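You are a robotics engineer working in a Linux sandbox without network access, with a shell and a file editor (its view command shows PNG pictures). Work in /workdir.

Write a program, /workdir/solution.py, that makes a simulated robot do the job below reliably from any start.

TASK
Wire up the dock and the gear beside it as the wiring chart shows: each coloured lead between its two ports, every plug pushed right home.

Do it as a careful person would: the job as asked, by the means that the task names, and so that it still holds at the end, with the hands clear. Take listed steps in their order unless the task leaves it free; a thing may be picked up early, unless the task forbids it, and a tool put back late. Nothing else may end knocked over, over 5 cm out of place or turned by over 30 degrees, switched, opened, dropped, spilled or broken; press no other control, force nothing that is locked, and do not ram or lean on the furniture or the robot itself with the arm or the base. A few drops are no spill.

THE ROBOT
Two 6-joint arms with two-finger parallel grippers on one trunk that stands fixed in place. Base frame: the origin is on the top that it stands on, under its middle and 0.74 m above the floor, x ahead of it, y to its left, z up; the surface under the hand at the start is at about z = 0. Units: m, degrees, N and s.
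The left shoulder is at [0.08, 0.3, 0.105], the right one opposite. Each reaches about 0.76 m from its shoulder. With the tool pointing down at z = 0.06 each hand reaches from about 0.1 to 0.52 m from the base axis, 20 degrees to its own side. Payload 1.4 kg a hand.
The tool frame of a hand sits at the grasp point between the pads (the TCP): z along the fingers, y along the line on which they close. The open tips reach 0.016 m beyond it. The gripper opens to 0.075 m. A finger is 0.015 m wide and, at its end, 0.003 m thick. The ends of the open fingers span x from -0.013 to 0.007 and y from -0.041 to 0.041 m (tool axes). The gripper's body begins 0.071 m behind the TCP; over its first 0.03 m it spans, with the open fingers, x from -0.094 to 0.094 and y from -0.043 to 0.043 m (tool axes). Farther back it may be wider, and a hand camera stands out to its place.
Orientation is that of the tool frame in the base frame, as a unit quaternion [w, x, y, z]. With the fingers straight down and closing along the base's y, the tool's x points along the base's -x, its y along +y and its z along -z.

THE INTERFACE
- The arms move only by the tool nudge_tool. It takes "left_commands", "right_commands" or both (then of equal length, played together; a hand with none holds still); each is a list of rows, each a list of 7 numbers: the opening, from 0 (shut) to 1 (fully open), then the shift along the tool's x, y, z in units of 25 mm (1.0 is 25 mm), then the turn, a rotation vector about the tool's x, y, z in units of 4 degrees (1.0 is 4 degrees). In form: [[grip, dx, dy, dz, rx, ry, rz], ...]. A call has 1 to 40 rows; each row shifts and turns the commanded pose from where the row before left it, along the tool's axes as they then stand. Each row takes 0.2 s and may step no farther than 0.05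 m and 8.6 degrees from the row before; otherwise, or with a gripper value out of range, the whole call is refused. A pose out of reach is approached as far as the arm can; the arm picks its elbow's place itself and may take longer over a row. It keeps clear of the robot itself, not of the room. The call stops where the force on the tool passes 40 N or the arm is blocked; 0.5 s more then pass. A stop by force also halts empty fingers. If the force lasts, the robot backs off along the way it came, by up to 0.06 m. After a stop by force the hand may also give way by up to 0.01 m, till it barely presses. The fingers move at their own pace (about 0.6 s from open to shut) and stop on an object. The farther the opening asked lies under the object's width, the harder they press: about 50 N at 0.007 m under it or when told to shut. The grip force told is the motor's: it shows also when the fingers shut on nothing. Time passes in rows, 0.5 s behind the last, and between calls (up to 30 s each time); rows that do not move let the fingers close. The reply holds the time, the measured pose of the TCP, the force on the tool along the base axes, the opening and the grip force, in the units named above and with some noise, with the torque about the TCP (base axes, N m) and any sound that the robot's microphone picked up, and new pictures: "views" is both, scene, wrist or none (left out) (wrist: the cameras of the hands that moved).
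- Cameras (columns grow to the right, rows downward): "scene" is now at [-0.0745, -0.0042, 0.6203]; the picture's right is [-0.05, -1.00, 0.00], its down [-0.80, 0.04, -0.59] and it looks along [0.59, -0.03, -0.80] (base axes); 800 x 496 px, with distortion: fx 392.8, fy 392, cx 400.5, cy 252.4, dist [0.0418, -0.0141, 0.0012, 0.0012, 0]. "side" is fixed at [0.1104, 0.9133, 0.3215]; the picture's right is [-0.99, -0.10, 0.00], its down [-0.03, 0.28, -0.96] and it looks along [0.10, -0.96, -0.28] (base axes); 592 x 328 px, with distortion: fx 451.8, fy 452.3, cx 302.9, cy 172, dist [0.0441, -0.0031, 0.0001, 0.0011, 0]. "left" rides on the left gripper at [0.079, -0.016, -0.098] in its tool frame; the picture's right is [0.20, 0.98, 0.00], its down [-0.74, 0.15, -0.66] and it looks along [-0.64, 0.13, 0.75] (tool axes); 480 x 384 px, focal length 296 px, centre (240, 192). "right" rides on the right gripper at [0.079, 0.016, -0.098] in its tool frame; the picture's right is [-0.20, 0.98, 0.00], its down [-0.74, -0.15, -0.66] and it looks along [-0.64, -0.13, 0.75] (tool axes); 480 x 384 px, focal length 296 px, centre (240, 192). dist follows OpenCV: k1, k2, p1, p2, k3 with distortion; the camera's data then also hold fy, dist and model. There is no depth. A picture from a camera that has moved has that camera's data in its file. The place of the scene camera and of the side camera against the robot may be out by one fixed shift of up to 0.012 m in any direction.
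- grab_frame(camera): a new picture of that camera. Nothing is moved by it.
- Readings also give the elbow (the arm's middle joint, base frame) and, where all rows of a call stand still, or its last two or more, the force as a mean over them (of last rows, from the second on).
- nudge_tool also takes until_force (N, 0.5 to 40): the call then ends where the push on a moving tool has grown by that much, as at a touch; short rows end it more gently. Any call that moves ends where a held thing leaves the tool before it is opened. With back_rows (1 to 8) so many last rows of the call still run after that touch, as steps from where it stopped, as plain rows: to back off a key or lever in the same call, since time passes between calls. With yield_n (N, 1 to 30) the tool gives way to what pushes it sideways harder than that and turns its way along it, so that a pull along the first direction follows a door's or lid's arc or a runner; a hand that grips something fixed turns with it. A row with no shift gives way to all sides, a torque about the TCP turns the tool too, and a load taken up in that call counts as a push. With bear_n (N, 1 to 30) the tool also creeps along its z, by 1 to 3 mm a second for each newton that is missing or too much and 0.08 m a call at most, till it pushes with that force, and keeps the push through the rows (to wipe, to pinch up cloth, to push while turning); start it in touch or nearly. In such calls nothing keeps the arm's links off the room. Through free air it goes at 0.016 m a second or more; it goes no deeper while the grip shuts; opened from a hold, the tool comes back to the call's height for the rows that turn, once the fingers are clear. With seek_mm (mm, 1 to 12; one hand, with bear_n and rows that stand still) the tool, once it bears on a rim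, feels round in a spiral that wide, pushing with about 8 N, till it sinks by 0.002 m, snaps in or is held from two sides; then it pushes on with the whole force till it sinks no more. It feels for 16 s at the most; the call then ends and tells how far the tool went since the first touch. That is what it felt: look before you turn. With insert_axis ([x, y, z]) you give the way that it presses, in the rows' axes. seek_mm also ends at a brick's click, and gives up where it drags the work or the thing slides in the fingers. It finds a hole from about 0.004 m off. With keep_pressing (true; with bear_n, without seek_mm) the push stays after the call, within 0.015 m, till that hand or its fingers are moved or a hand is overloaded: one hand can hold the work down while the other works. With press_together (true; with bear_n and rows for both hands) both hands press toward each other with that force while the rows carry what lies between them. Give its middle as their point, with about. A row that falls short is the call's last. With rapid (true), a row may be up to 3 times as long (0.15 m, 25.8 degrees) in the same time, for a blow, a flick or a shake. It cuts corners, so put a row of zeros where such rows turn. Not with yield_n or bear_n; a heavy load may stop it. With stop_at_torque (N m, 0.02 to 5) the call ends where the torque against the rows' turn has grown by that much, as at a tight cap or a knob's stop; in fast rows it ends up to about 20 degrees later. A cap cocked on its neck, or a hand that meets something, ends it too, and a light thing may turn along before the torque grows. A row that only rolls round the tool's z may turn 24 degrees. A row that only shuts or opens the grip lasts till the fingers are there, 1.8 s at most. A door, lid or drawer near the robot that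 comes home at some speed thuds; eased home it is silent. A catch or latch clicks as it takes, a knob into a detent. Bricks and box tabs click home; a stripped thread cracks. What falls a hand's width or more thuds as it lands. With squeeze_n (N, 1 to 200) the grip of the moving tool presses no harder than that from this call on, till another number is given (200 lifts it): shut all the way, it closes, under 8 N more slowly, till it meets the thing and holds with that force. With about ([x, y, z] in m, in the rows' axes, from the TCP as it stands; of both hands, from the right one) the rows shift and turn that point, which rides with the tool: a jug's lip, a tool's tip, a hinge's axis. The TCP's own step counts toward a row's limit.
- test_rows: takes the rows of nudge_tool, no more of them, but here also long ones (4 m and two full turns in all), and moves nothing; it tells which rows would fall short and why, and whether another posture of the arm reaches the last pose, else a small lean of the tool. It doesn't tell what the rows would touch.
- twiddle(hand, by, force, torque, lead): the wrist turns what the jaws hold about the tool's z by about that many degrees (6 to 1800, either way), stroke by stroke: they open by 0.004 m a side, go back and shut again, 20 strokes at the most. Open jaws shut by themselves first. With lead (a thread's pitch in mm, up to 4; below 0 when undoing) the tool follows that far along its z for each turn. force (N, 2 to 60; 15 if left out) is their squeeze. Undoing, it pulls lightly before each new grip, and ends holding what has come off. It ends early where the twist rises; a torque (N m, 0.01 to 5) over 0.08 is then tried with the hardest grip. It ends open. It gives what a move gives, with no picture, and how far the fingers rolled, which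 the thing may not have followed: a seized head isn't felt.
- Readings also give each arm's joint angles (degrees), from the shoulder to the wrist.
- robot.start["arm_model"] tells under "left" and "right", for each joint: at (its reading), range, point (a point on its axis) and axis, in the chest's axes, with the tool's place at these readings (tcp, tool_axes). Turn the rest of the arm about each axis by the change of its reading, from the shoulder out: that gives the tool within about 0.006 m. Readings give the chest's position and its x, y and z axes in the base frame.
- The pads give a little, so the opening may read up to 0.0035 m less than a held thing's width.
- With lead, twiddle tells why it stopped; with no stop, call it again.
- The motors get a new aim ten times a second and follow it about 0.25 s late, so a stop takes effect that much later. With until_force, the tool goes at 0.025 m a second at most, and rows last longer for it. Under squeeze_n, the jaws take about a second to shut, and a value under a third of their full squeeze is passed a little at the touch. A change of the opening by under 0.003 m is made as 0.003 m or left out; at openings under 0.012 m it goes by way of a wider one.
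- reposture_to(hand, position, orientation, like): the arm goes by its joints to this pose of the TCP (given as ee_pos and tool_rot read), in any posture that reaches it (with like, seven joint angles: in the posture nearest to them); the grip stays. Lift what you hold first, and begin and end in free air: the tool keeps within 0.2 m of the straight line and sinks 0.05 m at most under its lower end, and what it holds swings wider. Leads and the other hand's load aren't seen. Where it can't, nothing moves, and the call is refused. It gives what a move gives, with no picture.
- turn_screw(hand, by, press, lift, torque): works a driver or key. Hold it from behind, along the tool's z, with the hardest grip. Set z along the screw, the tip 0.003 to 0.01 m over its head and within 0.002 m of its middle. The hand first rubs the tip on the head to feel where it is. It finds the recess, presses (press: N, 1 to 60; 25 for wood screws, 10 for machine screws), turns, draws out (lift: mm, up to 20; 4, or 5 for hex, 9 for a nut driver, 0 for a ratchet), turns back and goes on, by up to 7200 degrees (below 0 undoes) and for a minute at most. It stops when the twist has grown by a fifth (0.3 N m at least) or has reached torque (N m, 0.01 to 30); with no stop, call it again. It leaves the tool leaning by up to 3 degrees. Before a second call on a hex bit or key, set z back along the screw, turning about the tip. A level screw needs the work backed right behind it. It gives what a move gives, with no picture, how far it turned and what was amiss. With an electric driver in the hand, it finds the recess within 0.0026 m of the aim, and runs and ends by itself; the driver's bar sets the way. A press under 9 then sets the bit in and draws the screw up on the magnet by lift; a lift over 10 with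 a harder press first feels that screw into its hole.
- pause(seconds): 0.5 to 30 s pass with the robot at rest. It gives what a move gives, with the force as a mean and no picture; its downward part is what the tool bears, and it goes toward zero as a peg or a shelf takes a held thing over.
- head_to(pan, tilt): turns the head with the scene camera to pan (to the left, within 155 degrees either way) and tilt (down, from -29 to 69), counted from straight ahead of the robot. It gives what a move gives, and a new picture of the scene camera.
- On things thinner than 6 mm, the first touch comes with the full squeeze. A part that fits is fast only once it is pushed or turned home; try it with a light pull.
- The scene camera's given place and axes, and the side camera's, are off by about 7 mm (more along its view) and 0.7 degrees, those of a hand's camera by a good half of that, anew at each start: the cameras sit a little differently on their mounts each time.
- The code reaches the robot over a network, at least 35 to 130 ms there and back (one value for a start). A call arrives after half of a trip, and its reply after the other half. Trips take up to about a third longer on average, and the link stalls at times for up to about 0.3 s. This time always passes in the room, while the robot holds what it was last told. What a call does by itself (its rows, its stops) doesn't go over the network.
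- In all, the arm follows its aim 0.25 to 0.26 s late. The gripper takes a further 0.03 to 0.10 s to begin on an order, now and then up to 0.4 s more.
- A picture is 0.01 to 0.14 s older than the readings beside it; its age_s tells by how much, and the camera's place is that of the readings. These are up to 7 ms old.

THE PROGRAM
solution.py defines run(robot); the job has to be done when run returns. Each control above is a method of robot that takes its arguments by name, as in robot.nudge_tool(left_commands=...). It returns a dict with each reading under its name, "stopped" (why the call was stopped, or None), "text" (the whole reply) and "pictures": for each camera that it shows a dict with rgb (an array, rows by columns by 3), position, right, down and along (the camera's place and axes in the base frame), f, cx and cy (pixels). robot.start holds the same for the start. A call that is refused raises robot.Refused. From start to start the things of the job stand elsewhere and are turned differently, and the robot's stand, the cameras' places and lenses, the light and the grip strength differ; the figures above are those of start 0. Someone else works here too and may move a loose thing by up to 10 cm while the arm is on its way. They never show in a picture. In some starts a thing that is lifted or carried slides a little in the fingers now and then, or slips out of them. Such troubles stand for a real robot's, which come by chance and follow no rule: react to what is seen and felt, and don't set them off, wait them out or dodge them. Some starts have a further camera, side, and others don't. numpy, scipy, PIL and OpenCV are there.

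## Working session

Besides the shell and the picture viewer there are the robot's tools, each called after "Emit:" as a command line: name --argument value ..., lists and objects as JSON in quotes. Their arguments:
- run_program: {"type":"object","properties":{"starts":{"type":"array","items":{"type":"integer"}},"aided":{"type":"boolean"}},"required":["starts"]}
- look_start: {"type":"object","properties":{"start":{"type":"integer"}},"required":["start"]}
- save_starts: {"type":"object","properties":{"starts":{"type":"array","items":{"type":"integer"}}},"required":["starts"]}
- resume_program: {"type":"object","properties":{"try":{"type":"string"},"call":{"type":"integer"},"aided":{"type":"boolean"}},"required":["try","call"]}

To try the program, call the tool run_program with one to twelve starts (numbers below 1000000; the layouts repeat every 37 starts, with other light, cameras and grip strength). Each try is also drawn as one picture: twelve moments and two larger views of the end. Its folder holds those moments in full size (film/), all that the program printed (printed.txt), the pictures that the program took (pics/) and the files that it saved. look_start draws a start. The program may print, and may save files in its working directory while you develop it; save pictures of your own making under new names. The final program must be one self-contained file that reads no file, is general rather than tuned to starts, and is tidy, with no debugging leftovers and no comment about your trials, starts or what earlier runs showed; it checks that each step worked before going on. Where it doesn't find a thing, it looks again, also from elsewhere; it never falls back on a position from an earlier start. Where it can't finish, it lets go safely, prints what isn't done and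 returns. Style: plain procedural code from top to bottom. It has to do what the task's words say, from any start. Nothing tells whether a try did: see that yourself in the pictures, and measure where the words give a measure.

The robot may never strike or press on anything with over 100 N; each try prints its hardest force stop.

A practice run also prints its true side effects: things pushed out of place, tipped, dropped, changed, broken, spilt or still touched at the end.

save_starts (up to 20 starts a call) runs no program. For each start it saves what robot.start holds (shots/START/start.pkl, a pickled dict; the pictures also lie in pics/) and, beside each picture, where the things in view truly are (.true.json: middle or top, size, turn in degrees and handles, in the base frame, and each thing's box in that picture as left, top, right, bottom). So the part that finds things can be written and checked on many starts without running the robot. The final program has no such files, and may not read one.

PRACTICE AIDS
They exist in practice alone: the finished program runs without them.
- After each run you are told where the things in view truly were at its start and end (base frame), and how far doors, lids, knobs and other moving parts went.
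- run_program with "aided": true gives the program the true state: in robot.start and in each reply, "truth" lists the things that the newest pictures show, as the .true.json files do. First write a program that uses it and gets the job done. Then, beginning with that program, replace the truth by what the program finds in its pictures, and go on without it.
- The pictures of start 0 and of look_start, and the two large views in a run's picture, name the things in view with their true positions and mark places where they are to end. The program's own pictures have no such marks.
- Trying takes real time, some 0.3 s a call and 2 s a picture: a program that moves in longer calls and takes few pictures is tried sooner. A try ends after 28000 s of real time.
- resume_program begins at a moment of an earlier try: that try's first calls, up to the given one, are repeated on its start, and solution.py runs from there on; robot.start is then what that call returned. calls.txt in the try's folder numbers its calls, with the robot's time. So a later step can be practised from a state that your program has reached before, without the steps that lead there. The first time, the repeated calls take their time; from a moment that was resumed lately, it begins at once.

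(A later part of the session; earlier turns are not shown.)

```bash
cd /workdir; W=150 ./lg 28_23 280 440 | grep -v "choose\|put_away\|sight"; W=150 ./lg 28_0 483 538 | grep -v "choose\|put_away\|sight"
```

```text
280 look_closely left -> blue [-228.2 405 6] yaw 91.4 sure 1.06 clutter 0
284 take left 0.0290 -> 0.0168 off [0.2 1 -0.1] F [3 -2 2]
287 rear_rise left blue -> 0.0010 tilt 45.2 tcp in plug [-26 0 11.2]
293 feel [-9 0.3 5.8] [0 -1.9 14.2] [1.4 -2.1 15.4] [1.6 -2.2 15.6] [-0.9 -3 17.1]
297 peck 0.0 0.3 [-7.3 -0.1 -0.7] [-2.9 1.8 -1] [1 0.2 0.3] [2.7 1.2 2.5] [-3 -2 1]
302 peck 0.0 -0.7 [-7.9 -0.8 -3.3] [-0.6 1.5 -0.7] [-0.6 0.3 -1.7] [0.7 0 0.4] [-9 0 4]
307 peck 0.0 1.3 [-3.9 0.4 1] [-1.7 1.1 1.5] [0.2 -0.3 0.4] [1.8 -0.8 1.8] [-6 1 2]
312 peck 0.0 -1.7 [-7.5 -0.9 -3.6] [-1.7 1.1 -2.4] [-1 1 -4.9] [-0.1 1.7 -3.3] [0 -1 -2]
317 peck 0.0 2.3 [-4.8 1 2.3] [-1.8 -0.1 1.6] [-0.1 -0.5 0.6] [1.8 0.8 2.7] [-7 0 -2]
322 peck 1.1 0.3 [-7.4 1.8 -2] [-2.5 1.4 0.5] [-0.9 1.1 -1.4] [0.4 0.2 0.1] [-11 1 2]
327 peck -1.1 0.3 [-5.1 -2 -0.4] [-3.4 -0.8 -1.7] [0.8 0.7 -0.1] [2.1 -0.1 1.7] [-9 1 -0]
332 peck 0.0 -2.7 [-7.6 -0.1 -6.3] [-1.5 0.7 -1.6] [-1 0.4 -5.9] [-0 -0.4 -4] [-3 0 -1]
337 peck 0.0 3.3 [-6 -1.7 1.6] [-1.3 1.1 3.4] [-0.7 1.7 0.6] [0.8 2 2.5] [-6 -1 -2]
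342 peck 1.1 -0.9 [-8.2 -0 -3.4] [-1.1 1.6 -1] [-0.4 1 -1.4] [2.4 -0.4 1.6] [-11 0 2]
347 peck -1.1 -0.9 [-7.5 -2.1 -3.5] [-2 -1.4 -0.9] [-0.4 -0.6 -1.6] [1 -1.9 -0.1] [-9 2 3]
352 peck 1.1 1.5 [-5 1.4 1.7] [-3.4 1.4 -0.6] [0.1 -0.1 0.3] [1.4 -0.8 2] [-2 1 -4]
357 peck -1.1 1.5 [-5.6 -0.5 0.3] [-1.4 -1.4 2.2] [-0.5 -0.3 0.1] [1.4 0.1 1.8] [-6 1 -1]
359 plug_in left blue 1 -> False
371 look_closely left -> blue [-57.2 213.7 6] yaw 7.9 sure 0.98 clutter 0
375 take left 0.0290 -> 0.0168 off [0 0.9 0.9] F [-1 0 4]
378 rear_rise left blue -> 0.0016 tilt 45.2 tcp in plug [-26.9 0 12.1]
384 feel [-9.9 0.6 3.7] [2.4 -1.9 14.6] [3.7 -1.3 15.8] [3.9 -1.3 15.8] [0.7 -0.9 16.6]
388 peck 0.0 0.3 [-7.8 1.3 -2.1] [-1.4 1.7 0.6] [1.5 -0.6 0.8] [2.6 0.1 2.8] [-8 1 -4]
393 peck 0.0 -0.7 [-7.5 -0.7 -4.5] [-1.7 0.8 0.8] [1.2 0.6 0.6] [2.6 -0.1 3] [-7 1 -3]
398 peck 0.0 1.3 [-5.4 -0.1 -0.3] [-3.3 1 0.4] [0.6 -0.2 1.1] [1.9 -1 3] [-5 1 -2]
403 peck 0.0 -1.7 [-8.1 0.7 -4.5] [-0.6 0.3 -0.4] [-0.4 0.9 -2.1] [0.9 -0.6 0.1] [-16 1 1]
408 peck 0.0 2.3 [-4.5 -0.8 1.7] [-2.9 0.3 1.4] [-0.2 1.2 0.7] [1.3 1.6 2.8] [-7 -0 -3]
413 peck 1.1 0.3 [-8.2 0.3 -3.5] [-1.2 2.7 0.7] [-0.6 2 -2.7] [0.6 3 -1.2] [-8 -1 -2]
418 peck -1.1 0.3 [-5.5 -0.5 0.3] [-3.9 -2.7 -0.9] [-0.7 -0.6 -3.7] [0.4 -1.7 -2.2] [-2 -0 0]
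423 peck 0.0 -2.7 [-7.9 0.1 -4.8] [-1.4 1.5 -3.2] [-0.6 -1.1 -4.8] [0.5 0.5 -3.2] [-8 -0 1]
428 peck 0.0 3.3 [-5.8 -0.5 3.7] [-1.9 0.5 2.7] [-0 0.5 1.3] [1.4 -0.8 3.4] [1 1 -3]
433 peck 1.1 -0.9 [-7.4 1.7 -3] [-1.7 0.7 -1.5] [1.5 0.8 0.1] [3 0.7 2.1] [-6 0 2]
440 push True [3.5 0.8 3.3] [5.3 0.9 3.7] [7.4 0.7 4] [11.7 0.4 5.1] [11.5 0.7 3.8] [9.2 0.6 1.6] [8.2 0.7 1.3]
440 plug_in left blue 1 -> True
483 look_closely left -> blue [-259.7 276.5 6] yaw 92.3 sure 1.05 clutter 0
487 take left 0.0290 -> 0.0169 off [-0.2 0 0.3] F [2 1 0]
490 rear_rise left blue -> 0.0002 tilt 45.0 tcp in plug [-27 0 11.5]
496 feel [-9.6 -0.4 3.7] [2.1 -0.6 14.8] [3.4 -1.3 16.5] [3.6 -1.6 16.7] [1 -1.4 15.9]
500 peck 0.0 0.3 [-8.1 -0.3 -2.3] [-0.2 0.1 0.9] [0.7 -0.3 1.1] [2.1 0.2 2.8] [-8 -2 -2]
505 peck 0.0 -0.7 [-7.8 -0.7 -4] [-1.4 -0.5 -0.3] [-0.4 -0.6 -1.6] [0.8 -1.6 0.3] [-10 -1 2]
510 peck 0.0 1.3 [-4.5 0.2 -1.1] [-1.4 -0.3 2.6] [0 -0.5 0.9] [1.7 0.4 3.4] [2 -0 -2]
515 peck 0.0 -1.7 [-5.9 -1.2 -1.3] [-2.8 0.5 -4] [-0.4 -0.3 -4.2] [0.8 -0.7 -2.5] [-4 1 -2]
520 peck 0.0 2.3 [-5.2 -0.7 2.9] [-2.3 0.5 1.6] [0.4 -0.2 0.8] [2.6 -1.1 2.7] [-3 0 2]
525 peck 1.1 0.3 [-6.6 1.7 -2.3] [-2.6 1.4 -0.1] [0.2 0 0.1] [2.5 0.1 2.2] [-7 -1 2]
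530 peck -1.1 0.3 [-6.4 -1.1 -0.8] [-2.8 -2.3 -1.9] [1.4 -1.1 0.8] [2.8 -2.3 3] [-2 1 0]
538 push True [3.7 -2.5 3.6] [4.4 -2.2 4.2] [6 -2.4 4.7] [8.4 -2.1 5.7] [12.9 -2.4 6.3] [12 -3 4.3] [9.1 -0.8 1.9] [8.4 -1.6 1.5]
538 plug_in left blue 1 -> True
```

```bash
cd /workdir; ls; wc -l src/*; cat mk mkfinal; ls runs | tail -12
```

```text
an
dev
lg
mk
mkfinal
old
pics
runs
shots
solution.py
src
start0
v
    9 src/a_head.py
   82 src/b_geom.py
   62 src/c_arm.py
  129 src/d_row.py
   31 src/d_scene.py
   58 src/e_cal.py
   89 src/f_room.py
   43 src/g_finger.py
  106 src/h_plug.py
  118 src/i_move.py
  170 src/j_find.py
  124 src/k_ready.py
   73 src/l_plan.py
  167 src/m_take.py
  239 src/n_insert.py
  140 src/o_run.py
   14 src/p_main.py
   10 src/t1.py
    5 src/t2.py
   12 src/t3.py
   14 src/t4.py
   36 src/x_dbg.py
   41 src/y_trace.py
 1772 total
#!/bin/bash
cd /workdir/src; cat [a-w]_*.py x_dbg.py y_trace.py $1 > ../solution.py
#!/bin/bash
cd /workdir/src; cat [a-w]_*.py > ../solution.py
025_start2
025_start23
025_start4
026_start4
027_start23
028_start0
028_start23
028_start27
028_start4
028_start5
028_start8
029_start27
```

```bash
cd /workdir; cat src/a_head.py src/b_geom.py src/c_arm.py src/d_row.py
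```

```text
from itertools import islice

import numpy as np
import cv2
from scipy.optimize import least_squares, linear_sum_assignment
from scipy.spatial.distance import cdist

HANDS = ('left', 'right')
S = {}


# ---------------------------------------------------------------- geometry

def rot(v):
    return cv2.Rodrigues(np.array(v, float))[0]


def turn_of(R):
    """Rotation vector of a rotation matrix."""
    v = np.array([R[2, 1] - R[1, 2], R[0, 2] - R[2, 0], R[1, 0] - R[0, 1]]) / 2
    s, c = np.linalg.norm(v), (np.trace(R) - 1) / 2
    return v * np.arctan2(s, c) / s if s > 1e-7 else cv2.Rodrigues(np.ascontiguousarray(R))[0].ravel()


def frame(p=(0, 0, 0), R=np.eye(3)):
    T = np.eye(4)
    T[:3, :3], T[:3, 3] = R, p
    return T


def inv(T):
    return frame(-T[:3, :3].T @ T[:3, 3], T[:3, :3].T)


def apply(T, points):
    return np.asarray(points) @ T[:3, :3].T + T[:3, 3]


def moved(T, x):
    """T shifted by x[:3] and turned about its own origin by x[3:], both in the outer frame."""
    return frame(T[:3, 3] + x[:3], rot(x[3:6]) @ T[:3, :3])


def shifted(T, dx=0., dy=0., dz=0.):
    return frame(T[:3, 3] + [dx, dy, dz], T[:3, :3])


def gap(A, B):
    """The shift and turn that take A to B."""
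    return np.r_[B[:3, 3] - A[:3, 3], turn_of(B[:3, :3] @ A[:3, :3].T)]


def about(axis, degrees):
    return rot(np.eye(3)[axis] * np.radians(degrees))


def tool_rot(yaw, tilt):
    """Fingers down, leaning forward by tilt, with forward turned to the heading yaw."""
    return about(2, yaw) @ about(1, -tilt) @ np.diag([-1., 1, -1])


def heading(v):
    return np.degrees(np.arctan2(v[1], v[0]))


def wrap(degrees):
    return (degrees + 180) % 360 - 180


def pose_read(reply, hand):
    w, *v = reply[hand + '_tool_rot']
    n = np.linalg.norm(v)
    return frame(reply[hand + '_ee_pos'], rot(np.array(v) / max(n, 1e-9) * 2 * np.arctan2(n, w)))


def camera_read(pic):
    u, _, v = np.linalg.svd(np.array([pic['right'], pic['down'], pic['along']], float).T)
    return frame(pic['position'], u @ v)


def project(pic, C, points):
    c = (np.reshape(points, (-1, 3)) - C[:3, 3]) @ C[:3, :3]
    n = c[:, :2] / np.maximum(c[:, 2:], 1e-3)
    if 'dist' in pic:
        k1, k2, p1, p2, k3 = pic['dist']
        n = np.clip(n, -1.6, 1.6)
        x, y = n.T
        r = x * x + y * y
        n = np.c_[x * k + 2 * p1 * x * y + p2 * (r + 2 * x * x), y * k + p1 * (r + 2 * y * y) + 2 * p2 * x * y]
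    return n * [pic['f'], pic.get('fy', pic['f'])] + [pic['cx'] - .5, pic['cy'] - .5]


# ---------------------------------------------------------------- the arms' model
# The world frame stands on the desk under the dock's USB 2 port: x into the devices, y to the left.
# S['told'] holds each arm as the robot describes it, in the base frame; S['arm'] holds it as calibrated, in the world frame.

JOINTS = [0, 1, 3, 4, 5, 6]


def load_arm(start, hand):
    m = start['arm_model'][hand]
    chest = frame(start['chest position'], np.array(start['chest axes'], float).T)
    axes = np.array(m['axis'], float)[JOINTS] @ chest[:3, :3].T
    u, _, v = np.linalg.svd(np.array(m['tool_axes'], float).T)
    return dict(at=np.radians(m['at'])[JOINTS], range=np.radians(m['range'])[JOINTS], axes=axes / np.linalg.norm(axes, axis=1)[:, None],
                points=apply(chest, np.array(m['point'], float)[JOINTS]), tool=chest @ frame(m['tcp'], u @ v))


def forward(arm, q):
    """The tool's pose, the joints' axes and a point on each."""
    R, p, axes, points = np.eye(3), np.zeros(3), np.empty((6, 3)), np.empty((6, 3))
    for i, angle in enumerate(q - arm['at']):
        axes[i], points[i] = R @ arm['axes'][i], R @ arm['points'][i] + p
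        R = R @ rot(arm['axes'][i] * angle)
        p = points[i] - R @ arm['points'][i]
    return frame(p, R) @ arm['tool'], axes, points


def jacobian(axes, points, at):
    a, r = axes.T, (at - points).T
    return np.r_[a[[1, 2, 0]] * r[[2, 0, 1]] - a[[2, 0, 1]] * r[[1, 2, 0]], a]


def tool_at(hand, q):
    return forward(S['arm'][hand], q)[0]


def joints_for(hand, T, q=None, margin=4.):
    """The joint readings that put the tool at T, or None where the arm can't reach it."""
    arm = S['arm'][hand]
    if q is None:
        bearing = heading(T[:3, 3] - .16 * T[:3, 2] - .04 * T[:3, 0] - arm['points'][0])
        side = 1 if hand == 'left' else -1
        q = np.radians([-side * bearing, 30, 80, 60, 90, side * wrap(heading(T[:3, 1]) - bearing - 90)])
    for _ in range(20):
        at, axes, points = forward(arm, q)
        miss = gap(at, T)
        if np.abs(miss).max() < 2e-5:
            low, high = arm['range'].T + np.radians([[margin], [-margin]])
            return q if np.all((q > low) & (q < high)) else None
        J = jacobian(axes, points, at[:3, 3])
        step = np.linalg.solve(J.T @ J + 1e-5 * np.eye(6), J.T @ miss)
        q = q + step / max(1, np.abs(step).max() / .5)
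    return None


def joints_read(reply, hand):
    """The joint readings, refined by the finer reading of the tool's pose."""
    q, weight = np.radians(reply[hand + '_joint angles'])[JOINTS], np.array([5, 5, 5, 1, 1, 1])
    at, axes, points = forward(S['told'][hand], q)
    J = jacobian(axes, points, at[:3, 3]) * weight[:, None]
    return q + np.linalg.solve(J.T @ J + 1e-3 * np.eye(6), J.T @ (gap(at, pose_read(reply, hand)) * weight))


# ---------------------------------------------------------------- the device fronts: lettering and sockets

FONT = {  # advance and pen strokes of each letter, for a cap height of 10
    'I': (4.0, [[2, 0, 2, 10]]),
    'N': (10.5, [[1.9, 0, 1.9, 10, 2.2, 10, 8.2, 0, 8.6, 0, 8.6, 10]]),
    'U': (10.5, [[1.9, 10, 1.9, 3.6, 2.8, 1.4, 5.2, .7, 7.6, 1.4, 8.5, 3.6, 8.5, 10]]),
    'S': (9.7, [[7.8, 7.8, 6.9, 9, 4.8, 9.3, 2.6, 8.8, 1.9, 7.3, 2.9, 5.8, 6.9, 4.5, 8.1, 2.9, 7.3, 1.2, 4.8, .7, 2.4, 1.2, 1.5, 2.4]]),
    'B': (10.5, [[2, 5.2, 6.5, 5.2, 8.3, 4.4, 8.8, 2.9, 8.2, 1.4, 6.3, .8, 2, .8, 2, 9.2, 6, 9.2, 7.6, 8.7, 8.1, 7.4, 7.6, 6, 6, 5.2]]),
    'A': (10.5, [[1.4, 0, 5.2, 10, 9.1, 0], [2.7, 3.3, 7.8, 3.3]]),
    'D': (10.5, [[2, .8, 2, 9.2, 5, 9.2, 7.5, 8.3, 8.8, 6, 8.8, 4, 7.5, 1.7, 5, .8, 2, .8]]),
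    'O': (11.3, [[5.6, .7, 3.1, 1.5, 1.7, 3.8, 1.7, 6.2, 3.1, 8.5, 5.6, 9.3, 8.2, 8.5, 9.6, 6.2, 9.6, 3.8, 8.2, 1.5, 5.6, .7]]),
    'L': (8.9, [[2, 10, 2, .8, 7.6, .8]]),
    'C': (10.5, [[8.8, 7.5, 7.7, 8.8, 5.6, 9.3, 3.2, 8.6, 1.7, 6.2, 1.7, 3.8, 3.2, 1.4, 5.6, .7, 7.8, 1.3, 9, 2.8]]),
    'V': (9.7, [[1.2, 10, 4.8, 0, 8.5, 10]]),
    '1': (8.1, [[1.7, 7.8, 4.4, 9.5, 4.4, .7], [1.7, .7, 7, .7]]),
    '2': (8.1, [[1.6, 7.6, 2.4, 9, 4.1, 9.3, 5.8, 8.8, 6.4, 7.2, 5.5, 5.4, 2.6, 3, 1.4, .8, 6.8, .8]]),
    '9': (8.1, [[6.4, 6, 5.4, 4.5, 3.8, 4.1, 2.1, 4.8, 1.5, 6.7, 2.2, 8.7, 3.9, 9.3, 5.8, 8.5, 6.6, 5.2, 5.8, 1.6, 3.9, .7, 1.9, 1.7]]),
    ' ': (4.0, [])}
DEVICES = {  # left edge, right edge, height, depth, shade
    'speaker': (.3675, .2925, .13, .08, 50), 'label maker': (.2625, .1575, .095, .085, 190), 'dock': (.1275, -.1275, .061, .08, 90),
    'drive': (-.159, -.205, .1, .09, 50), 'router': (-.235, -.355, .061, .08, 190), 'power unit': (-.385, -.49, .065, .08, 50)}
PORTS = [  # device, label, kind, place along the row, cap height of the label
    ('speaker', 'IN', 'audio', .330, .0099), ('label maker', 'USB', 'usb', .210, .0094), ('dock', 'AUDIO', 'audio', .100, .00836),
    ('dock', 'USB 1', 'usb', .050, .0091), ('dock', 'USB 2', 'usb', 0., .0091), ('dock', 'LAN', 'lan', -.050, .0097),
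    ('dock', 'DC', 'dc', -.100, .0094), ('drive', 'USB', 'usb', -.1822, .0094), ('router', 'LAN', 'lan', -.2673, .0097),
    ('router', 'DC', 'dc', -.3233, .0094), ('power unit', '19 V', 'dc', -.4115, .0095), ('power unit', '12 V', 'dc', -.4635, .0095)]
PORT_Z, LABEL_Z, FACE_X = .030, .05115, .0007
HOLE = {'audio': (.0044, .0044), 'usb': (.0128, .0054), 'lan': (.0126, .009), 'dc': (.0064, .0064)}
RES = .0004


def make_marks():
    """A place and a picture for each letter and each socket of the fronts."""
    marks, k = [], 8 / RES
    for n, (device, text, kind, y, cap) in enumerate(PORTS):
        shade, s = DEVICES[device][4], cap / 10
        edges = np.cumsum([0] + [FONT[c][0] for c in text])
        left = y + .0002 + s * edges[-1] / 2
        sheet = np.zeros((int(.02 * k), int(.06 * k)), np.uint8)
        for c, e in zip(text, edges):
            for line in FONT[c][1]:
                points = np.reshape(line, (-1, 2)) + [e, -5]
                cv2.polylines(sheet, [np.int32(points * [s * k, -s * k] + [.006 * k, .01 * k])], False, 255, int(1.85 * s * k))
        sheet[:int((.01 - 5.1 * s) * k)] = sheet[int((.01 + 5.1 * s) * k):] = 0
        sheet = cv2.resize(sheet, None, fx=1 / 8, fy=1 / 8, interpolation=cv2.INTER_AREA).astype(np.float32)
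        sheet = cv2.GaussianBlur(sheet, (0, 0), .9) * (1 if shade < 128 else -1)
        for c, e in zip(text, edges):
            if c != ' ':
                a = round((.006 + (e - .6) * s) / RES) - 3 * (c == 'I')
                b = round((.006 + (e + FONT[c][0] + .6) * s) / RES) + 3 * (c == 'I')
                marks.append((np.array([FACE_X, left + .006 - (a + b) / 2 * RES, LABEL_Z]), sheet[7:43, a:b], n))
        w, h = HOLE[kind]
        W, H = 2 * int((w / 2 + .003) / RES), 2 * int((h / 2 + .003) / RES)
        gy, gx = (np.mgrid[:H * 8, :W * 8] + .5 - np.array([H * 4, W * 4])[:, None, None]) / k
        out = np.hypot(gx, gy) - w / 2 if w == h else np.maximum(abs(gx) - w / 2, abs(gy) - h / 2)
        patch = np.where(out < 0, 42, np.where(out < .0006, 150, shade)).astype(np.float32)
        patch = cv2.GaussianBlur(cv2.resize(patch, (W, H), interpolation=cv2.INTER_AREA), (0, 0), .9)
        marks.append((np.array([0, y, PORT_Z]), patch, n))
    return marks


MARKS = make_marks()


def front_view(pic, image, C, at, w, h):
    """The plane of the fronts around the point at, as seen square on."""
    K = np.array([[pic['f'], 0, pic['cx'] - .5], [0, pic['f'], pic['cy'] - .5], [0, 0, 1]])
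    H = K @ C[:3, :3].T @ np.c_[[0, -RES, 0], [0, 0, -RES], at + [0, RES * (w - 1) / 2, RES * (h - 1) / 2] - C[:3, 3]]
    return cv2.warpPerspective(image, H, (w, h), flags=cv2.INTER_CUBIC | cv2.WARP_INVERSE_MAP, borderMode=cv2.BORDER_REPLICATE)


def peak_offset(three):
    return (three[0] - three[2]) / (2 * (three[0] - 2 * three[1] + three[2]) - 1e-9)


def match_marks(pic, gray, C, reach, peaks, least):
    """Rows of: number of the mark, its place, the place where it seems to be, and the score of the match."""
    found, m, edge = [], int(reach / RES), 6 - reach * 1000
    for i, (at, patch, _) in enumerate(MARKS):
        u, v = project(pic, C, at)[0]
        if not (edge < u < gray.shape[1] - edge and edge < v < gray.shape[0] - edge) or np.linalg.norm(at - C[:3, 3]) > .33:
            continue
        score = cv2.matchTemplate(front_view(pic, gray, C, at, patch.shape[1] + 2 * m, patch.shape[0] + 2 * m), patch, cv2.TM_CCOEFF_NORMED)
        top = (score == cv2.dilate(score, np.ones((7, 7)))) & (score > least)
        top[[0, -1]] = top[:, [0, -1]] = False
        for r, c in sorted(zip(*np.nonzero(top)), key=lambda rc: -score[rc])[:peaks]:
            dy, dz = c + peak_offset(score[r, c - 1:c + 2]) - m, r + peak_offset(score[r - 1:r + 2, c]) - m
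            found.append((i, *at, *(at - [0, dy * RES, dz * RES]), score[r, c]))
    return np.reshape(found, (-1, 8))


def agreeing(found):
    """The matches that one shift, turn and small change of scale explains best."""
    a, b = found[:, 2] + 1j * found[:, 3], found[:, 5] + 1j * found[:, 6]
    i, j = np.nonzero(np.triu(abs(a[:, None] - a) > .008))
    scale = (b[i] - b[j]) / (a[i] - a[j])
    i, scale = i[abs(scale - 1) < .16], scale[abs(scale - 1) < .16]
    if not len(i):
        return found[:0]
    near = abs(b[i, None] + scale[:, None] * (a - a[i, None]) - b) < .001 + .03 * abs(a - a[i, None])
    return found[near[np.argmax((near * (found[:, 7] - .45)).sum(1))]]


def locate_camera(pic, C0, reach, spread, fewest):
    """The camera's pose from the marks in its picture, with its information matrix; None if too few are seen."""
    gray = cv2.cvtColor(pic['rgb'], cv2.COLOR_RGB2GRAY).astype(np.float32)
    found = agreeing(match_marks(pic, gray, C0, reach, 4, .55))
    C, x = C0, np.zeros(6)
    for noise, next_reach in ((1., .004), (.25, .002), (.25, .0016), (.25, 0)):
        if len(found) < fewest:
            return None
        points, seen = found[:, 1:4], project(pic, C, found[:, 4:7])
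        weight = (found[:, 7:] - .5) / .4 / noise

        def misses(x):
            e = (project(pic, moved(C0, x), points) - seen) * weight
            n = np.linalg.norm(e, axis=1, keepdims=True) + 1e-9
            return np.r_[(e * np.sqrt(4 * np.log1p(n ** 2 / 4)) / n).ravel(), x / np.repeat(spread, 3)]
        fit = least_squares(misses, x, x_scale=[.001] * 3 + [.01] * 3)
        x = fit.x
        C = moved(C0, x)
        if next_reach:
            found = match_marks(pic, gray, C, next_reach, 1, .72)
    good = np.linalg.norm(project(pic, C, points) - seen, axis=1) < 1
    if good.sum() < fewest:
        return None
    return dict(C=C, info=fit.jac[:-6].T @ fit.jac[:-6], marks=found[good, 0].astype(int))
```

```bash
cd /workdir; cat src/d_scene.py src/e_cal.py src/f_room.py src/g_finger.py src/h_plug.py
```

```text
def sample(image, pixels):
    u, v = np.int32(np.clip(pixels + .5, 0, [image.shape[1] - 1, image.shape[0] - 1])).T
    return image[v, u]


def find_row(pic):
    """Where the row of devices stands in the base frame (x, y, heading), and how well the scene picture agrees."""
    points, expected = [], []
    for left, right, height, depth, shade in DEVICES.values():
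        for y in np.linspace(right + .007, left - .007, int((left - right) / .014) + 1):
            points += [(0, y, .01), (0, y, height - .01), (.012, y, height), (depth - .02, y, height), (-.01, y, 0), (-.025, y, 0)]
            expected += [(0, shade)] * 4 + [(100, 90)] * 2
        for y in (left + .014, right - .014):
            points += [(0, y, 0), (.012, y, 0)]
            expected += [(70, 70)] * 2
    points, expected, C = np.array(points), np.array(expected) - np.mean(expected, 0), camera_read(pic)
    rgb = pic['rgb'].astype(np.float32)
    best, sharp = np.array([.5, .08, 0]), np.dstack([np.clip(300 * (1 - rgb[..., 2] / (rgb[..., 0] + 15)) - 50, 0, 100), rgb[..., 2]])
    for blur, steps, counts in ((3, (.012, .014, .04), (13, 32, 8)), (1.5, (.004, .004, .012), (5, 5, 5)), (1, (.0015, .0015, .004), (4, 4, 4))):
        features = cv2.GaussianBlur(sharp, (0, 0), blur)
        xs, ys, turns = (b + s * np.arange(-n, n + 1) for b, s, n in zip(best, steps, counts))
        places, top = np.array([(x, y, 0) for x in xs for y in ys]), -1
        for turn in turns:
            seen = sample(features, project(pic, C, places[:, None] + points @ rot([0, 0, turn]).T)).reshape(len(places), -1, 2)
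            seen = seen - seen.mean(1, keepdims=True)
            score = ((seen * expected).sum(1) / (np.linalg.norm(seen, axis=1) + 1) / np.linalg.norm(expected, axis=0)).mean(1)
            if score.max() > top:
                top, best = score.max(), np.r_[places[score.argmax(), :2], turn]
    return best, top


# ---------------------------------------------------------------- calibration of the hands
# Each hand has these errors: its base (6), its joints (6), its gripper's place (3) and its camera's mount (6).

CAL_SPREAD = np.r_[.02, .02, .004, .01, .012, .04, .02, .02, .02, .04, .04, .05, [.003] * 6, [.007] * 3]


def use_calibration(hand, cal):
    told, W = S['told'][hand], moved(S['base'], cal[:6])
    S['cal'][hand], S['mount'][hand] = cal, S['told mount'][hand] @ moved(np.eye(4), cal[15:])
    S['arm'][hand] = dict(at=told['at'] - cal[6:12], range=told['range'], axes=told['axes'] @ W[:3, :3].T,
                          points=apply(W, told['points']), tool=W @ told['tool'] @ frame(cal[12:15]))


def camera(hand):
    return tool_at(hand, S['q'][hand]) @ S['mount'][hand]


def point_slopes(hand, q, place):
    """The pose of a frame that rides on the tool, and how it changes with the errors."""
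    T, axes, points = forward(S['arm'][hand], q)
    P, J = T @ place, np.zeros((6, len(CAL_SPREAD)))
    J[:3, :3], J[:3, 12:15] = np.eye(3), T[:3, :3]
    J[:, 3:6] = jacobian(np.eye(3), np.tile(S['base'][:3, 3] + S['cal'][hand][:3], (3, 1)), P[:3, 3])
    J[:, 6:12] = jacobian(axes, points, P[:3, 3])
    return P, J


def calibrate(hand):
    """Fits the hand's errors to all its sightings of the fronts and of its fingertips, and to its touches of the desk."""
    for _ in range(3):
        cal, terms = S['cal'][hand], []
        for q, seen, info in S['fixes'][hand]:
            C, J = point_slopes(hand, q, S['mount'][hand])
            J[:3, 15:18] = J[3:, 18:] = C[:3, :3]
            miss = gap(C, seen)
            terms.append((J, miss, info / max(1, miss @ info @ miss / 20)))
        for q, tip, height in S['touches'][hand]:
            P, J = point_slopes(hand, q, frame(tip))
            terms.append((J[2:3], [height - P[2, 3]], np.eye(1) / .0004 ** 2))
        if hand in S['tips']:
            pic, tips, seen = S['tips'][hand]
            shown = np.array([project(pic, S['mount'][hand] @ moved(np.eye(4), d), tips).ravel() for d in np.eye(7, 6) * 1e-5])
            terms.append((np.c_[np.zeros((4, 15)), (shown[:6] - shown[6]).T / 1e-5], seen.ravel() - shown[6], np.eye(4) / .4 ** 2))
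        H = np.diag(CAL_SPREAD ** -2.) + sum(J.T @ info @ J for J, _, info in terms)
        g = -cal / CAL_SPREAD ** 2 + sum(J.T @ info @ miss for J, miss, info in terms)
        use_calibration(hand, cal + np.linalg.solve(H, g))


def sight_row(hand, reach=.006, spread=(.002, .01), fewest=3):
    """Finds the fronts in the hand's newest picture, and adds that sighting to the calibration."""
    fix = locate_camera(S['pic'][hand], camera(hand), reach, spread, fewest)
    if fix:
        slack = np.diag(np.repeat([.0007, .004], 3) ** 2)
        S['fixes'][hand].append((S['q'][hand], fix['C'], np.linalg.inv(np.linalg.inv(fix['info'] + 1e-3 * np.eye(6)) + slack)))
        calibrate(hand)
    return fix


# ---------------------------------------------------------------- keeping clear of things

WALL_Y = -.65
BOXES = np.array([[0, right, -1, depth, left, height] for left, right, height, depth, _ in DEVICES.values()] + [
    [.05, -.36, -1, .09, -.23, .17],  # the router's aerials
    [.09, -.29, -1, 1, .19, .25], [.15, -.29, -1, 1, .19, .6],  # the chart on its stand
    [.24, -2, -1, 1, 2, 2], [-2, -2, -1, 2, WALL_Y, 2]])
FINGER = np.array([  # three cross-sections of a finger from its tip up, in tool axes, y from its pad outward
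    [[6.7, 0, 16], [6.7, 2.9, 16], [-5.5, 0, 16], [-5.5, 2.5, 16]],
    [[6.7, .9, -11], [6.7, 7.8, -11], [-28.6, .9, -10], [-28.6, 4, -10]],
    [[6.7, 3.3, -51], [6.7, 24.3, -51], [-82, 3.3, -41.5], [-82, 15, -41.5]]]) / 1000
FINGER_POINTS = np.r_[np.linspace(FINGER[0], FINGER[1], 5).reshape(-1, 3), np.linspace(FINGER[1], FINGER[2], 8)[1:].reshape(-1, 3),
                      [[-.094, 0, -.043], [-.094, .02, -.043], [-.094, .02, -.06], [-.045, .033, -.052], [.007, .033, -.052]]]
PALM = np.array([[x, y, -.073, .012] for x in (-.082, -.043, -.004) for y in (-.036, 0, .036)] + [[-.043, 0, z, .038] for z in (-.105, -.14, -.175)])


def arm_balls(hand, q, width, loaded=True):
    """Points on the fingers, then balls that cover a held plug, the rest of the hand and the arm down to its shoulder."""
    T, axes, points = forward(S['arm'][hand], q)
    lens, fingers = S['mount'][hand], FINGER_POINTS + [0, width / 2, 0]
    cube = lens[:3, 3] - .012 * lens[:3, 2]
    rise = np.cross(points[3] - points[2], axes[2]) * .23
    load = apply(S['load'][hand], [[.008, 0, 0], [-.006, 0, 0]]) if loaded and hand in S['load'] else np.zeros((0, 3))
    centres = np.r_[apply(T, np.r_[fingers, fingers * [1, -1, 1], load, [cube, cube * [.5, .5, 1] - [0, 0, .008]], PALM[:, :3]]),
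                    [points[4] + .028 * axes[4], points[3]], np.linspace(points[3], points[2] + rise, 5)[1:], np.linspace(points[2], points[1], 4)]
    return centres, np.r_[np.zeros(2 * len(fingers)), [.007] * len(load), .014, .008, PALM[:, 3], [.055] * 2, [.06] * 8]


def fixed_balls():
    """Balls that cover the head's pole and both arms' feet."""
    centres = np.r_[np.linspace([0, 0, .03], [-.11, 0, .58], 9), [[.06, y, z] for y in (-.3, .3) for z in (.03, .1)]]
    return apply(S['base'], centres), np.r_[[.065] * 2, [.04] * 7, [.055] * 4]


def robot_balls(hand):
    """Balls that cover the other arm and the robot's fixed parts."""
    other = HANDS[hand == 'left']
    (centres, radii), (fixed, sizes) = arm_balls(other, S['q'][other], .075), fixed_balls()
    keep = (radii > 0) | (np.arange(len(radii)) % 5 == 0)
    return np.r_[centres[keep], fixed], np.r_[radii[keep] + .02, sizes]


def clearance(hand, q, width, floor=0., others=None, loaded=True):
    """How far the arm is from the devices, the room, the plugs that are in, the rest of the robot, and the given floor."""
    centres, radii = arm_balls(hand, q, width, loaded)
    plugged = [[-.045, PORTS[n][3] - .009, -1, 0, PORTS[n][3] + .009, .038] for n in S['home']]
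    boxes = np.r_[BOXES, np.reshape(plugged, (-1, 6))]
    out = np.maximum(boxes[:, :3] - centres[:, None], centres[:, None] - boxes[:, 3:])
    room = (np.linalg.norm(np.maximum(out, 0), axis=2) + np.minimum(out.max(2), 0)).min(1)
    room = np.minimum(room, np.minimum(centres[:, 2] - floor, centres[:, 0] - S['base'][0, 3] + .21))
    balls, sizes = robot_balls(hand) if others is None else others
    body = (cdist(centres[:-4], np.r_[balls, centres[-3:]]) - np.r_[sizes, radii[-3:] - .015]).min(1)
    return min((room - radii).min(), (body - radii[:-4])[:-2].min())


def way_clearance(hand, a, b, width, floor, least):
    """True if the arm keeps the least clearance on its way from the joints a to b."""
    others, count = robot_balls(hand), int(np.abs(b - a) @ [.5, .5, .4, .2, .2, .1] / .015) + 2
    shares = sorted(np.linspace(0, 1, count)[1:], key=lambda s: s * 4.7 % 1)
    return all(clearance(hand, a + (b - a) * s, width, floor, others) > least for s in shares)


def find_way(hand, a, b, width):
    """Joint readings that lead from a to b with the fingers above the leads, or None."""
    floor = .012
    least = min(.012, clearance(hand, a, width, floor) - .002, clearance(hand, b, width, floor) - .002)

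    def raised(q, back, up):
        return joints_for(hand, shifted(tool_at(hand, q), -back, 0, up), q, 0)

    def ways():
        yield [b]
        lifts = ((0, .03), (.04, .02), (.04, .06), (0, .1), (.08, .12))
        for lift in lifts:
            yield [raised((a + b) / 2, *lift), b]
            yield [raised(a, *lift), raised(b, *lift), b]
            yield [raised(a, *lift), raised((a + b) / 2, lift[0] * 2, lift[1] * 1.5), raised(b, *lift), b]
        for share in () if hand in S['load'] else (.5, .2, .8, 0, 1):
            for lean in (0, -20, 15):
                middle = np.r_[a[0] + (b[0] - a[0]) * share, np.radians([lean, 95 - .75 * lean, 80, 90, 0])]
                yield [middle, b]
                for lift in lifts[1:4]:
                    yield [raised(a, *lift), middle, raised(b, *lift), b]
    for way in ways():
        if all(q is not None for q in way) and all(way_clearance(hand, p, q, width, floor, least) for p, q in zip([a] + way, way)):
            return way
    return None


# ---------------------------------------------------------------- the fingers in the hand's pictures

def finger_pieces(width):
    return [(FINGER[i:i + 2].reshape(-1, 3) + [0, width / 2, 0]) * [1, side, 1] for side in (1, -1) for i in (0, 1)]


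def outline_mask(shape, outlines, corner=(0, 0)):
    """The share of each pixel that the convex hulls of these sets of picture points cover."""
    mask = np.zeros((shape[0] * 4, shape[1] * 4), np.uint8)
    for points in outlines:
        cv2.fillConvexPoly(mask, cv2.convexHull(np.int32(np.clip(points - corner + .5, -2000, 2000) * 64 - 8)), 255, cv2.LINE_8, 4)
    return cv2.resize(mask, shape[1::-1], interpolation=cv2.INTER_AREA).astype(np.float32) / 255


def find_fingertips(pic, C, width, reach=24):
    """For each finger: the place of its tip in tool axes, where the picture shows it, and the score of the match."""
    red, found = pic['rgb'][..., 0].astype(np.float32), []
    outlines = [project(pic, C, piece) for piece in finger_pieces(width)]
    for side in (1, -1):
        tip = (FINGER[0, :2].mean(0) + [0, width / 2, 0]) * [1, side, 1]
        at = project(pic, C, tip)[0]
        u, v = np.int32(at) - [12, 6]
        patch = cv2.GaussianBlur(-outline_mask((26, 25), outlines, (u, v)), (0, 0), .7)
        score = cv2.matchTemplate(red[v - reach:v + 26 + reach, u - reach:u + 25 + reach], patch, cv2.TM_CCOEFF_NORMED)
        r, c = np.add(np.unravel_index(np.argmax(score[1:-1, 1:-1]), (2 * reach - 1,) * 2), 1)
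        found.append((tip, at + [c + peak_offset(score[r, c - 1:c + 2]) - reach, r + peak_offset(score[r - 1:r + 2, c]) - reach], score[r, c]))
    return found


def sight_fingers(hand):
    """Adds the open fingertips in the hand's newest picture to the calibration; true once both are well known."""
    pic, sightings = S['pic'][hand], S['tip sightings'][hand]
    found = find_fingertips(pic, S['told mount'][hand], S['reply'][hand + '_width'])
    for earlier, (_, at, score) in zip(sightings, found):
        if score > .9:
            earlier.append((score, *at))
    if not all(sightings):
        return False
    best = [np.array(sorted(s)[-3:]) for s in sightings]
    S['tips'][hand] = pic, [f[0] for f in found], np.array([np.median(b[b[:, 0] > b[-1, 0] - .03, 1:], 0) for b in best])
    return all(b[-1, 0] > .96 or len(b) == 3 and np.ptp(b[:, 1:], axis=0).max() < 1 for b in best)


# ---------------------------------------------------------------- plugs in pictures
# A plug's frame lies in the middle of its body's front: x toward the tip, y across its width.

PLUGS = {  # the body's length, width and height, and the length of the tip
    'audio': (.028, .012, .012, .014), 'usb': (.028, .018, .012, .009), 'lan': (.028, .016, .014, .013), 'dc': (.028, .013, .013, .010)}
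COLOURS = ('green', 'blue', 'red', 'yellow', 'black', 'purple')
INKS = np.array([[52, 31, 48], [57, 48, 29], [26, 57, 59], [6, 11, 46], [65, 66, 69], [36, 51, 28]])  # what each takes of red, green and blue
WOOD = np.array([171., 135, 82])
ROUNDING, RELIEF = .002, (.010, .0048, .003)
GLOBE = np.array([rot(v)[2] for v in np.random.default_rng(0).normal(size=(80, 3)) * 2])
RING = np.array([[0, np.cos(a), np.sin(a)] for a in np.arange(10) * np.pi / 5])


def plug_size(colour):
    return PLUGS[PORTS[S['wiring'][colour][0]][2]]


def colour_maps(pic):
    """For each lead's colour, how surely each pixel shows it, from 0 to 1. The desk's wood sets the white balance."""
    if 'maps' not in pic:
        rgb = pic['rgb'].astype(np.float32)
        r, g, b = rgb[::4, ::4].reshape(-1, 3).T
        wood = (r > g) & (g > b) & (r - b > .3 * r) & (r - b < .68 * r) & (g > .6 * r) & (r > 70) & (r < 250)
        desk = np.median(np.c_[r, g, b][wood], 0) if wood.sum() > 200 else WOOD
        r, g, b = np.moveaxis(rgb * np.float32(np.clip(WOOD / desk * desk[1] / WOOD[1], .85, 1.2)), 2, 0)
        top = np.maximum(np.maximum(r, g), b) + 12
        tints = {'green': ((g - np.maximum(r, b)) / top, .14, .3), 'blue': (np.minimum(b - r, 3 * (g - r) + 10) / top - (b <= g), .16, .36),
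                 'red': ((r - g - abs(g - b)) / top, .27, .45), 'yellow': ((np.minimum(r, g) - b) / top, .45, .24),
                 'purple': ((np.minimum(r, b) - g) / top, .1, .26)}
        maps = pic['maps'] = {colour: np.clip((tint - half) / span + .5, 0, 1) for colour, (tint, half, span) in tints.items()}
        warmth = 2 * r - b
        shade = np.percentile(warmth[::4, ::4].ravel()[wood], 12) if wood.sum() > 200 else 150
        around = cv2.morphologyEx(cv2.blur(warmth, (3, 3)), cv2.MORPH_CLOSE, np.ones((17, 17) if 'dist' in pic else (51, 51)))
        limit = .44 * shade + .22 * np.maximum(around, shade)
        dark = (1 - np.maximum(warmth, g) / limit) / .7
        if 'dist' not in pic:  # from close by, a shadow is as brown as the wood and a black lead is not
            brown = cv2.GaussianBlur((r - b) / top, (0, 0), .6)
            dark = np.minimum(dark, (.86 - brown / (np.median(brown[::4, ::4].ravel()[wood]) if wood.sum() > 200 else .5)) / .3)
            dark = cv2.morphologyEx(dark, cv2.MORPH_OPEN, np.ones((3, 3)))
        maps['black'] = np.clip(dark + .5, 0, 1) * (1 - np.max(list(maps.values()), 0))
    return pic['maps']


def hull_distance(points, pixels):
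    """Distance of each pixel from the convex hull of the points, below zero inside."""
    P = points[cv2.convexHull(np.float32(points), returnPoints=False).ravel()]
    edge = np.roll(P, -1, 0) - P
    length = np.hypot(*edge.T) + 1e-9
    ex, ey = edge.T / length
    dx, dy = pixels[:, :1] - P[:, 0], pixels[:, 1:] - P[:, 1]
    out, along = (dx * ey - dy * ex).max(1), dx * ex + dy * ey
    return np.where(out > 0, np.sqrt(((dx * ey - dy * ex) ** 2 + (along - np.clip(along, 0, length)) ** 2).min(1)), out)


def plug_distances(pic, C, P, size, pixels):
    """Distance of each pixel from the plug's body and from its strain relief, and the pixels to a metre there."""
    length, width, height = size[:3]
    scale = pic['f'] / max((apply(P, [-length / 2, 0, 0]) - C[:3, 3]) @ C[:3, 2], .03)
    core = CORNERS * (np.array([length, width, height]) / 2 - ROUNDING) - [length / 2, 0, 0]
    cone = np.r_[RING * RELIEF[1] - [length, 0, 0], RING * RELIEF[2] - [length + RELIEF[0], 0, 0]]
    seen = project(pic, C, apply(P, np.r_[core, cone]))
    return hull_distance(seen[:8], pixels) - ROUNDING * scale, hull_distance(seen[8:], pixels), scale


def fit_plug(pic, C, colour, P0, spread, hidden=None, size=None, bands=(.005, .002), first=None):
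    """Fits the plug's outline to the picture, from P0 and with the given spread of its six freedoms along its own axes."""
    size = size or plug_size(colour)
    shown, free = colour_maps(pic)[colour], np.flatnonzero(spread)
    x = np.zeros(len(free)) if first is None else np.array(first)[free]

    def pose(x):
        return P0 @ moved(np.eye(4), np.eye(6)[:, free] @ x)
    for band in bands:
        P = pose(x)
        box = project(pic, C, apply(P, CORNERS * [.028, .016, .014] - [.018, 0, 0]))
        (u0, v0), (u1, v1) = np.int32(np.clip([box.min(0), box.max(0)], 0, np.array(shown.shape[::-1]) - 1))
        stride = 2 if (u1 - u0) * (v1 - v0) * band > 15 else 1
        pixels = np.mgrid[u0:u1 + 1:stride, v0:v1 + 1:stride].reshape(2, -1).T
        body, relief, scale = plug_distances(pic, C, P, size, pixels)
        cord = project(pic, C, apply(P, np.r_[RING * .004 - [size[0] + RELIEF[0], 0, 0], RING * .008 - [size[0] + .026, 0, 0]]))
        near = abs(np.minimum(body, relief)) < band * scale + 1
        use = near & (hull_distance(cord, pixels) > 0)
        if hidden is not None:
            use &= ~hidden[pixels[:, 1], pixels[:, 0]]
        if use.sum() < 20:
            return None
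        pixels, seen, soft = pixels[use], shown[pixels[use, 1], pixels[use, 0]], max(.6, band * scale / 8)

        def misses(x):
            body, relief, _ = plug_distances(pic, C, pose(x), size, pixels)
            return np.r_[(.5 - .5 * np.tanh((np.minimum(body, relief) + .4) / soft / 2) - seen) * stride, x / np.array(spread)[free]]
        fit = least_squares(misses, x, x_scale=np.array([.001] * 3 + [.03] * 3)[free], xtol=1e-3, ftol=1e-3, max_nfev=12)
        x = fit.x
    return dict(P=pose(x), x=np.eye(6)[:, free] @ x, miss=np.abs(fit.fun[:len(seen)]).mean() / stride, share=use.sum() / near.sum(), cost=fit.cost)


def finger_mask(hand, near_only=False):
    """The pixels of the hand's newest picture that its fingers cover."""
    pic, C = S['pic'][hand], S['mount'][hand]
    pieces = [p for p in finger_pieces(S['reply'][hand + '_width']) if not near_only or p[:, 1].sum() * C[1, 3] > 0]
    mask = outline_mask(pic['rgb'].shape, [project(pic, C, p) for p in pieces]) > .2
    mask[255:] = True
    return cv2.dilate(np.uint8(mask), np.ones((3, 3))) > 0
```

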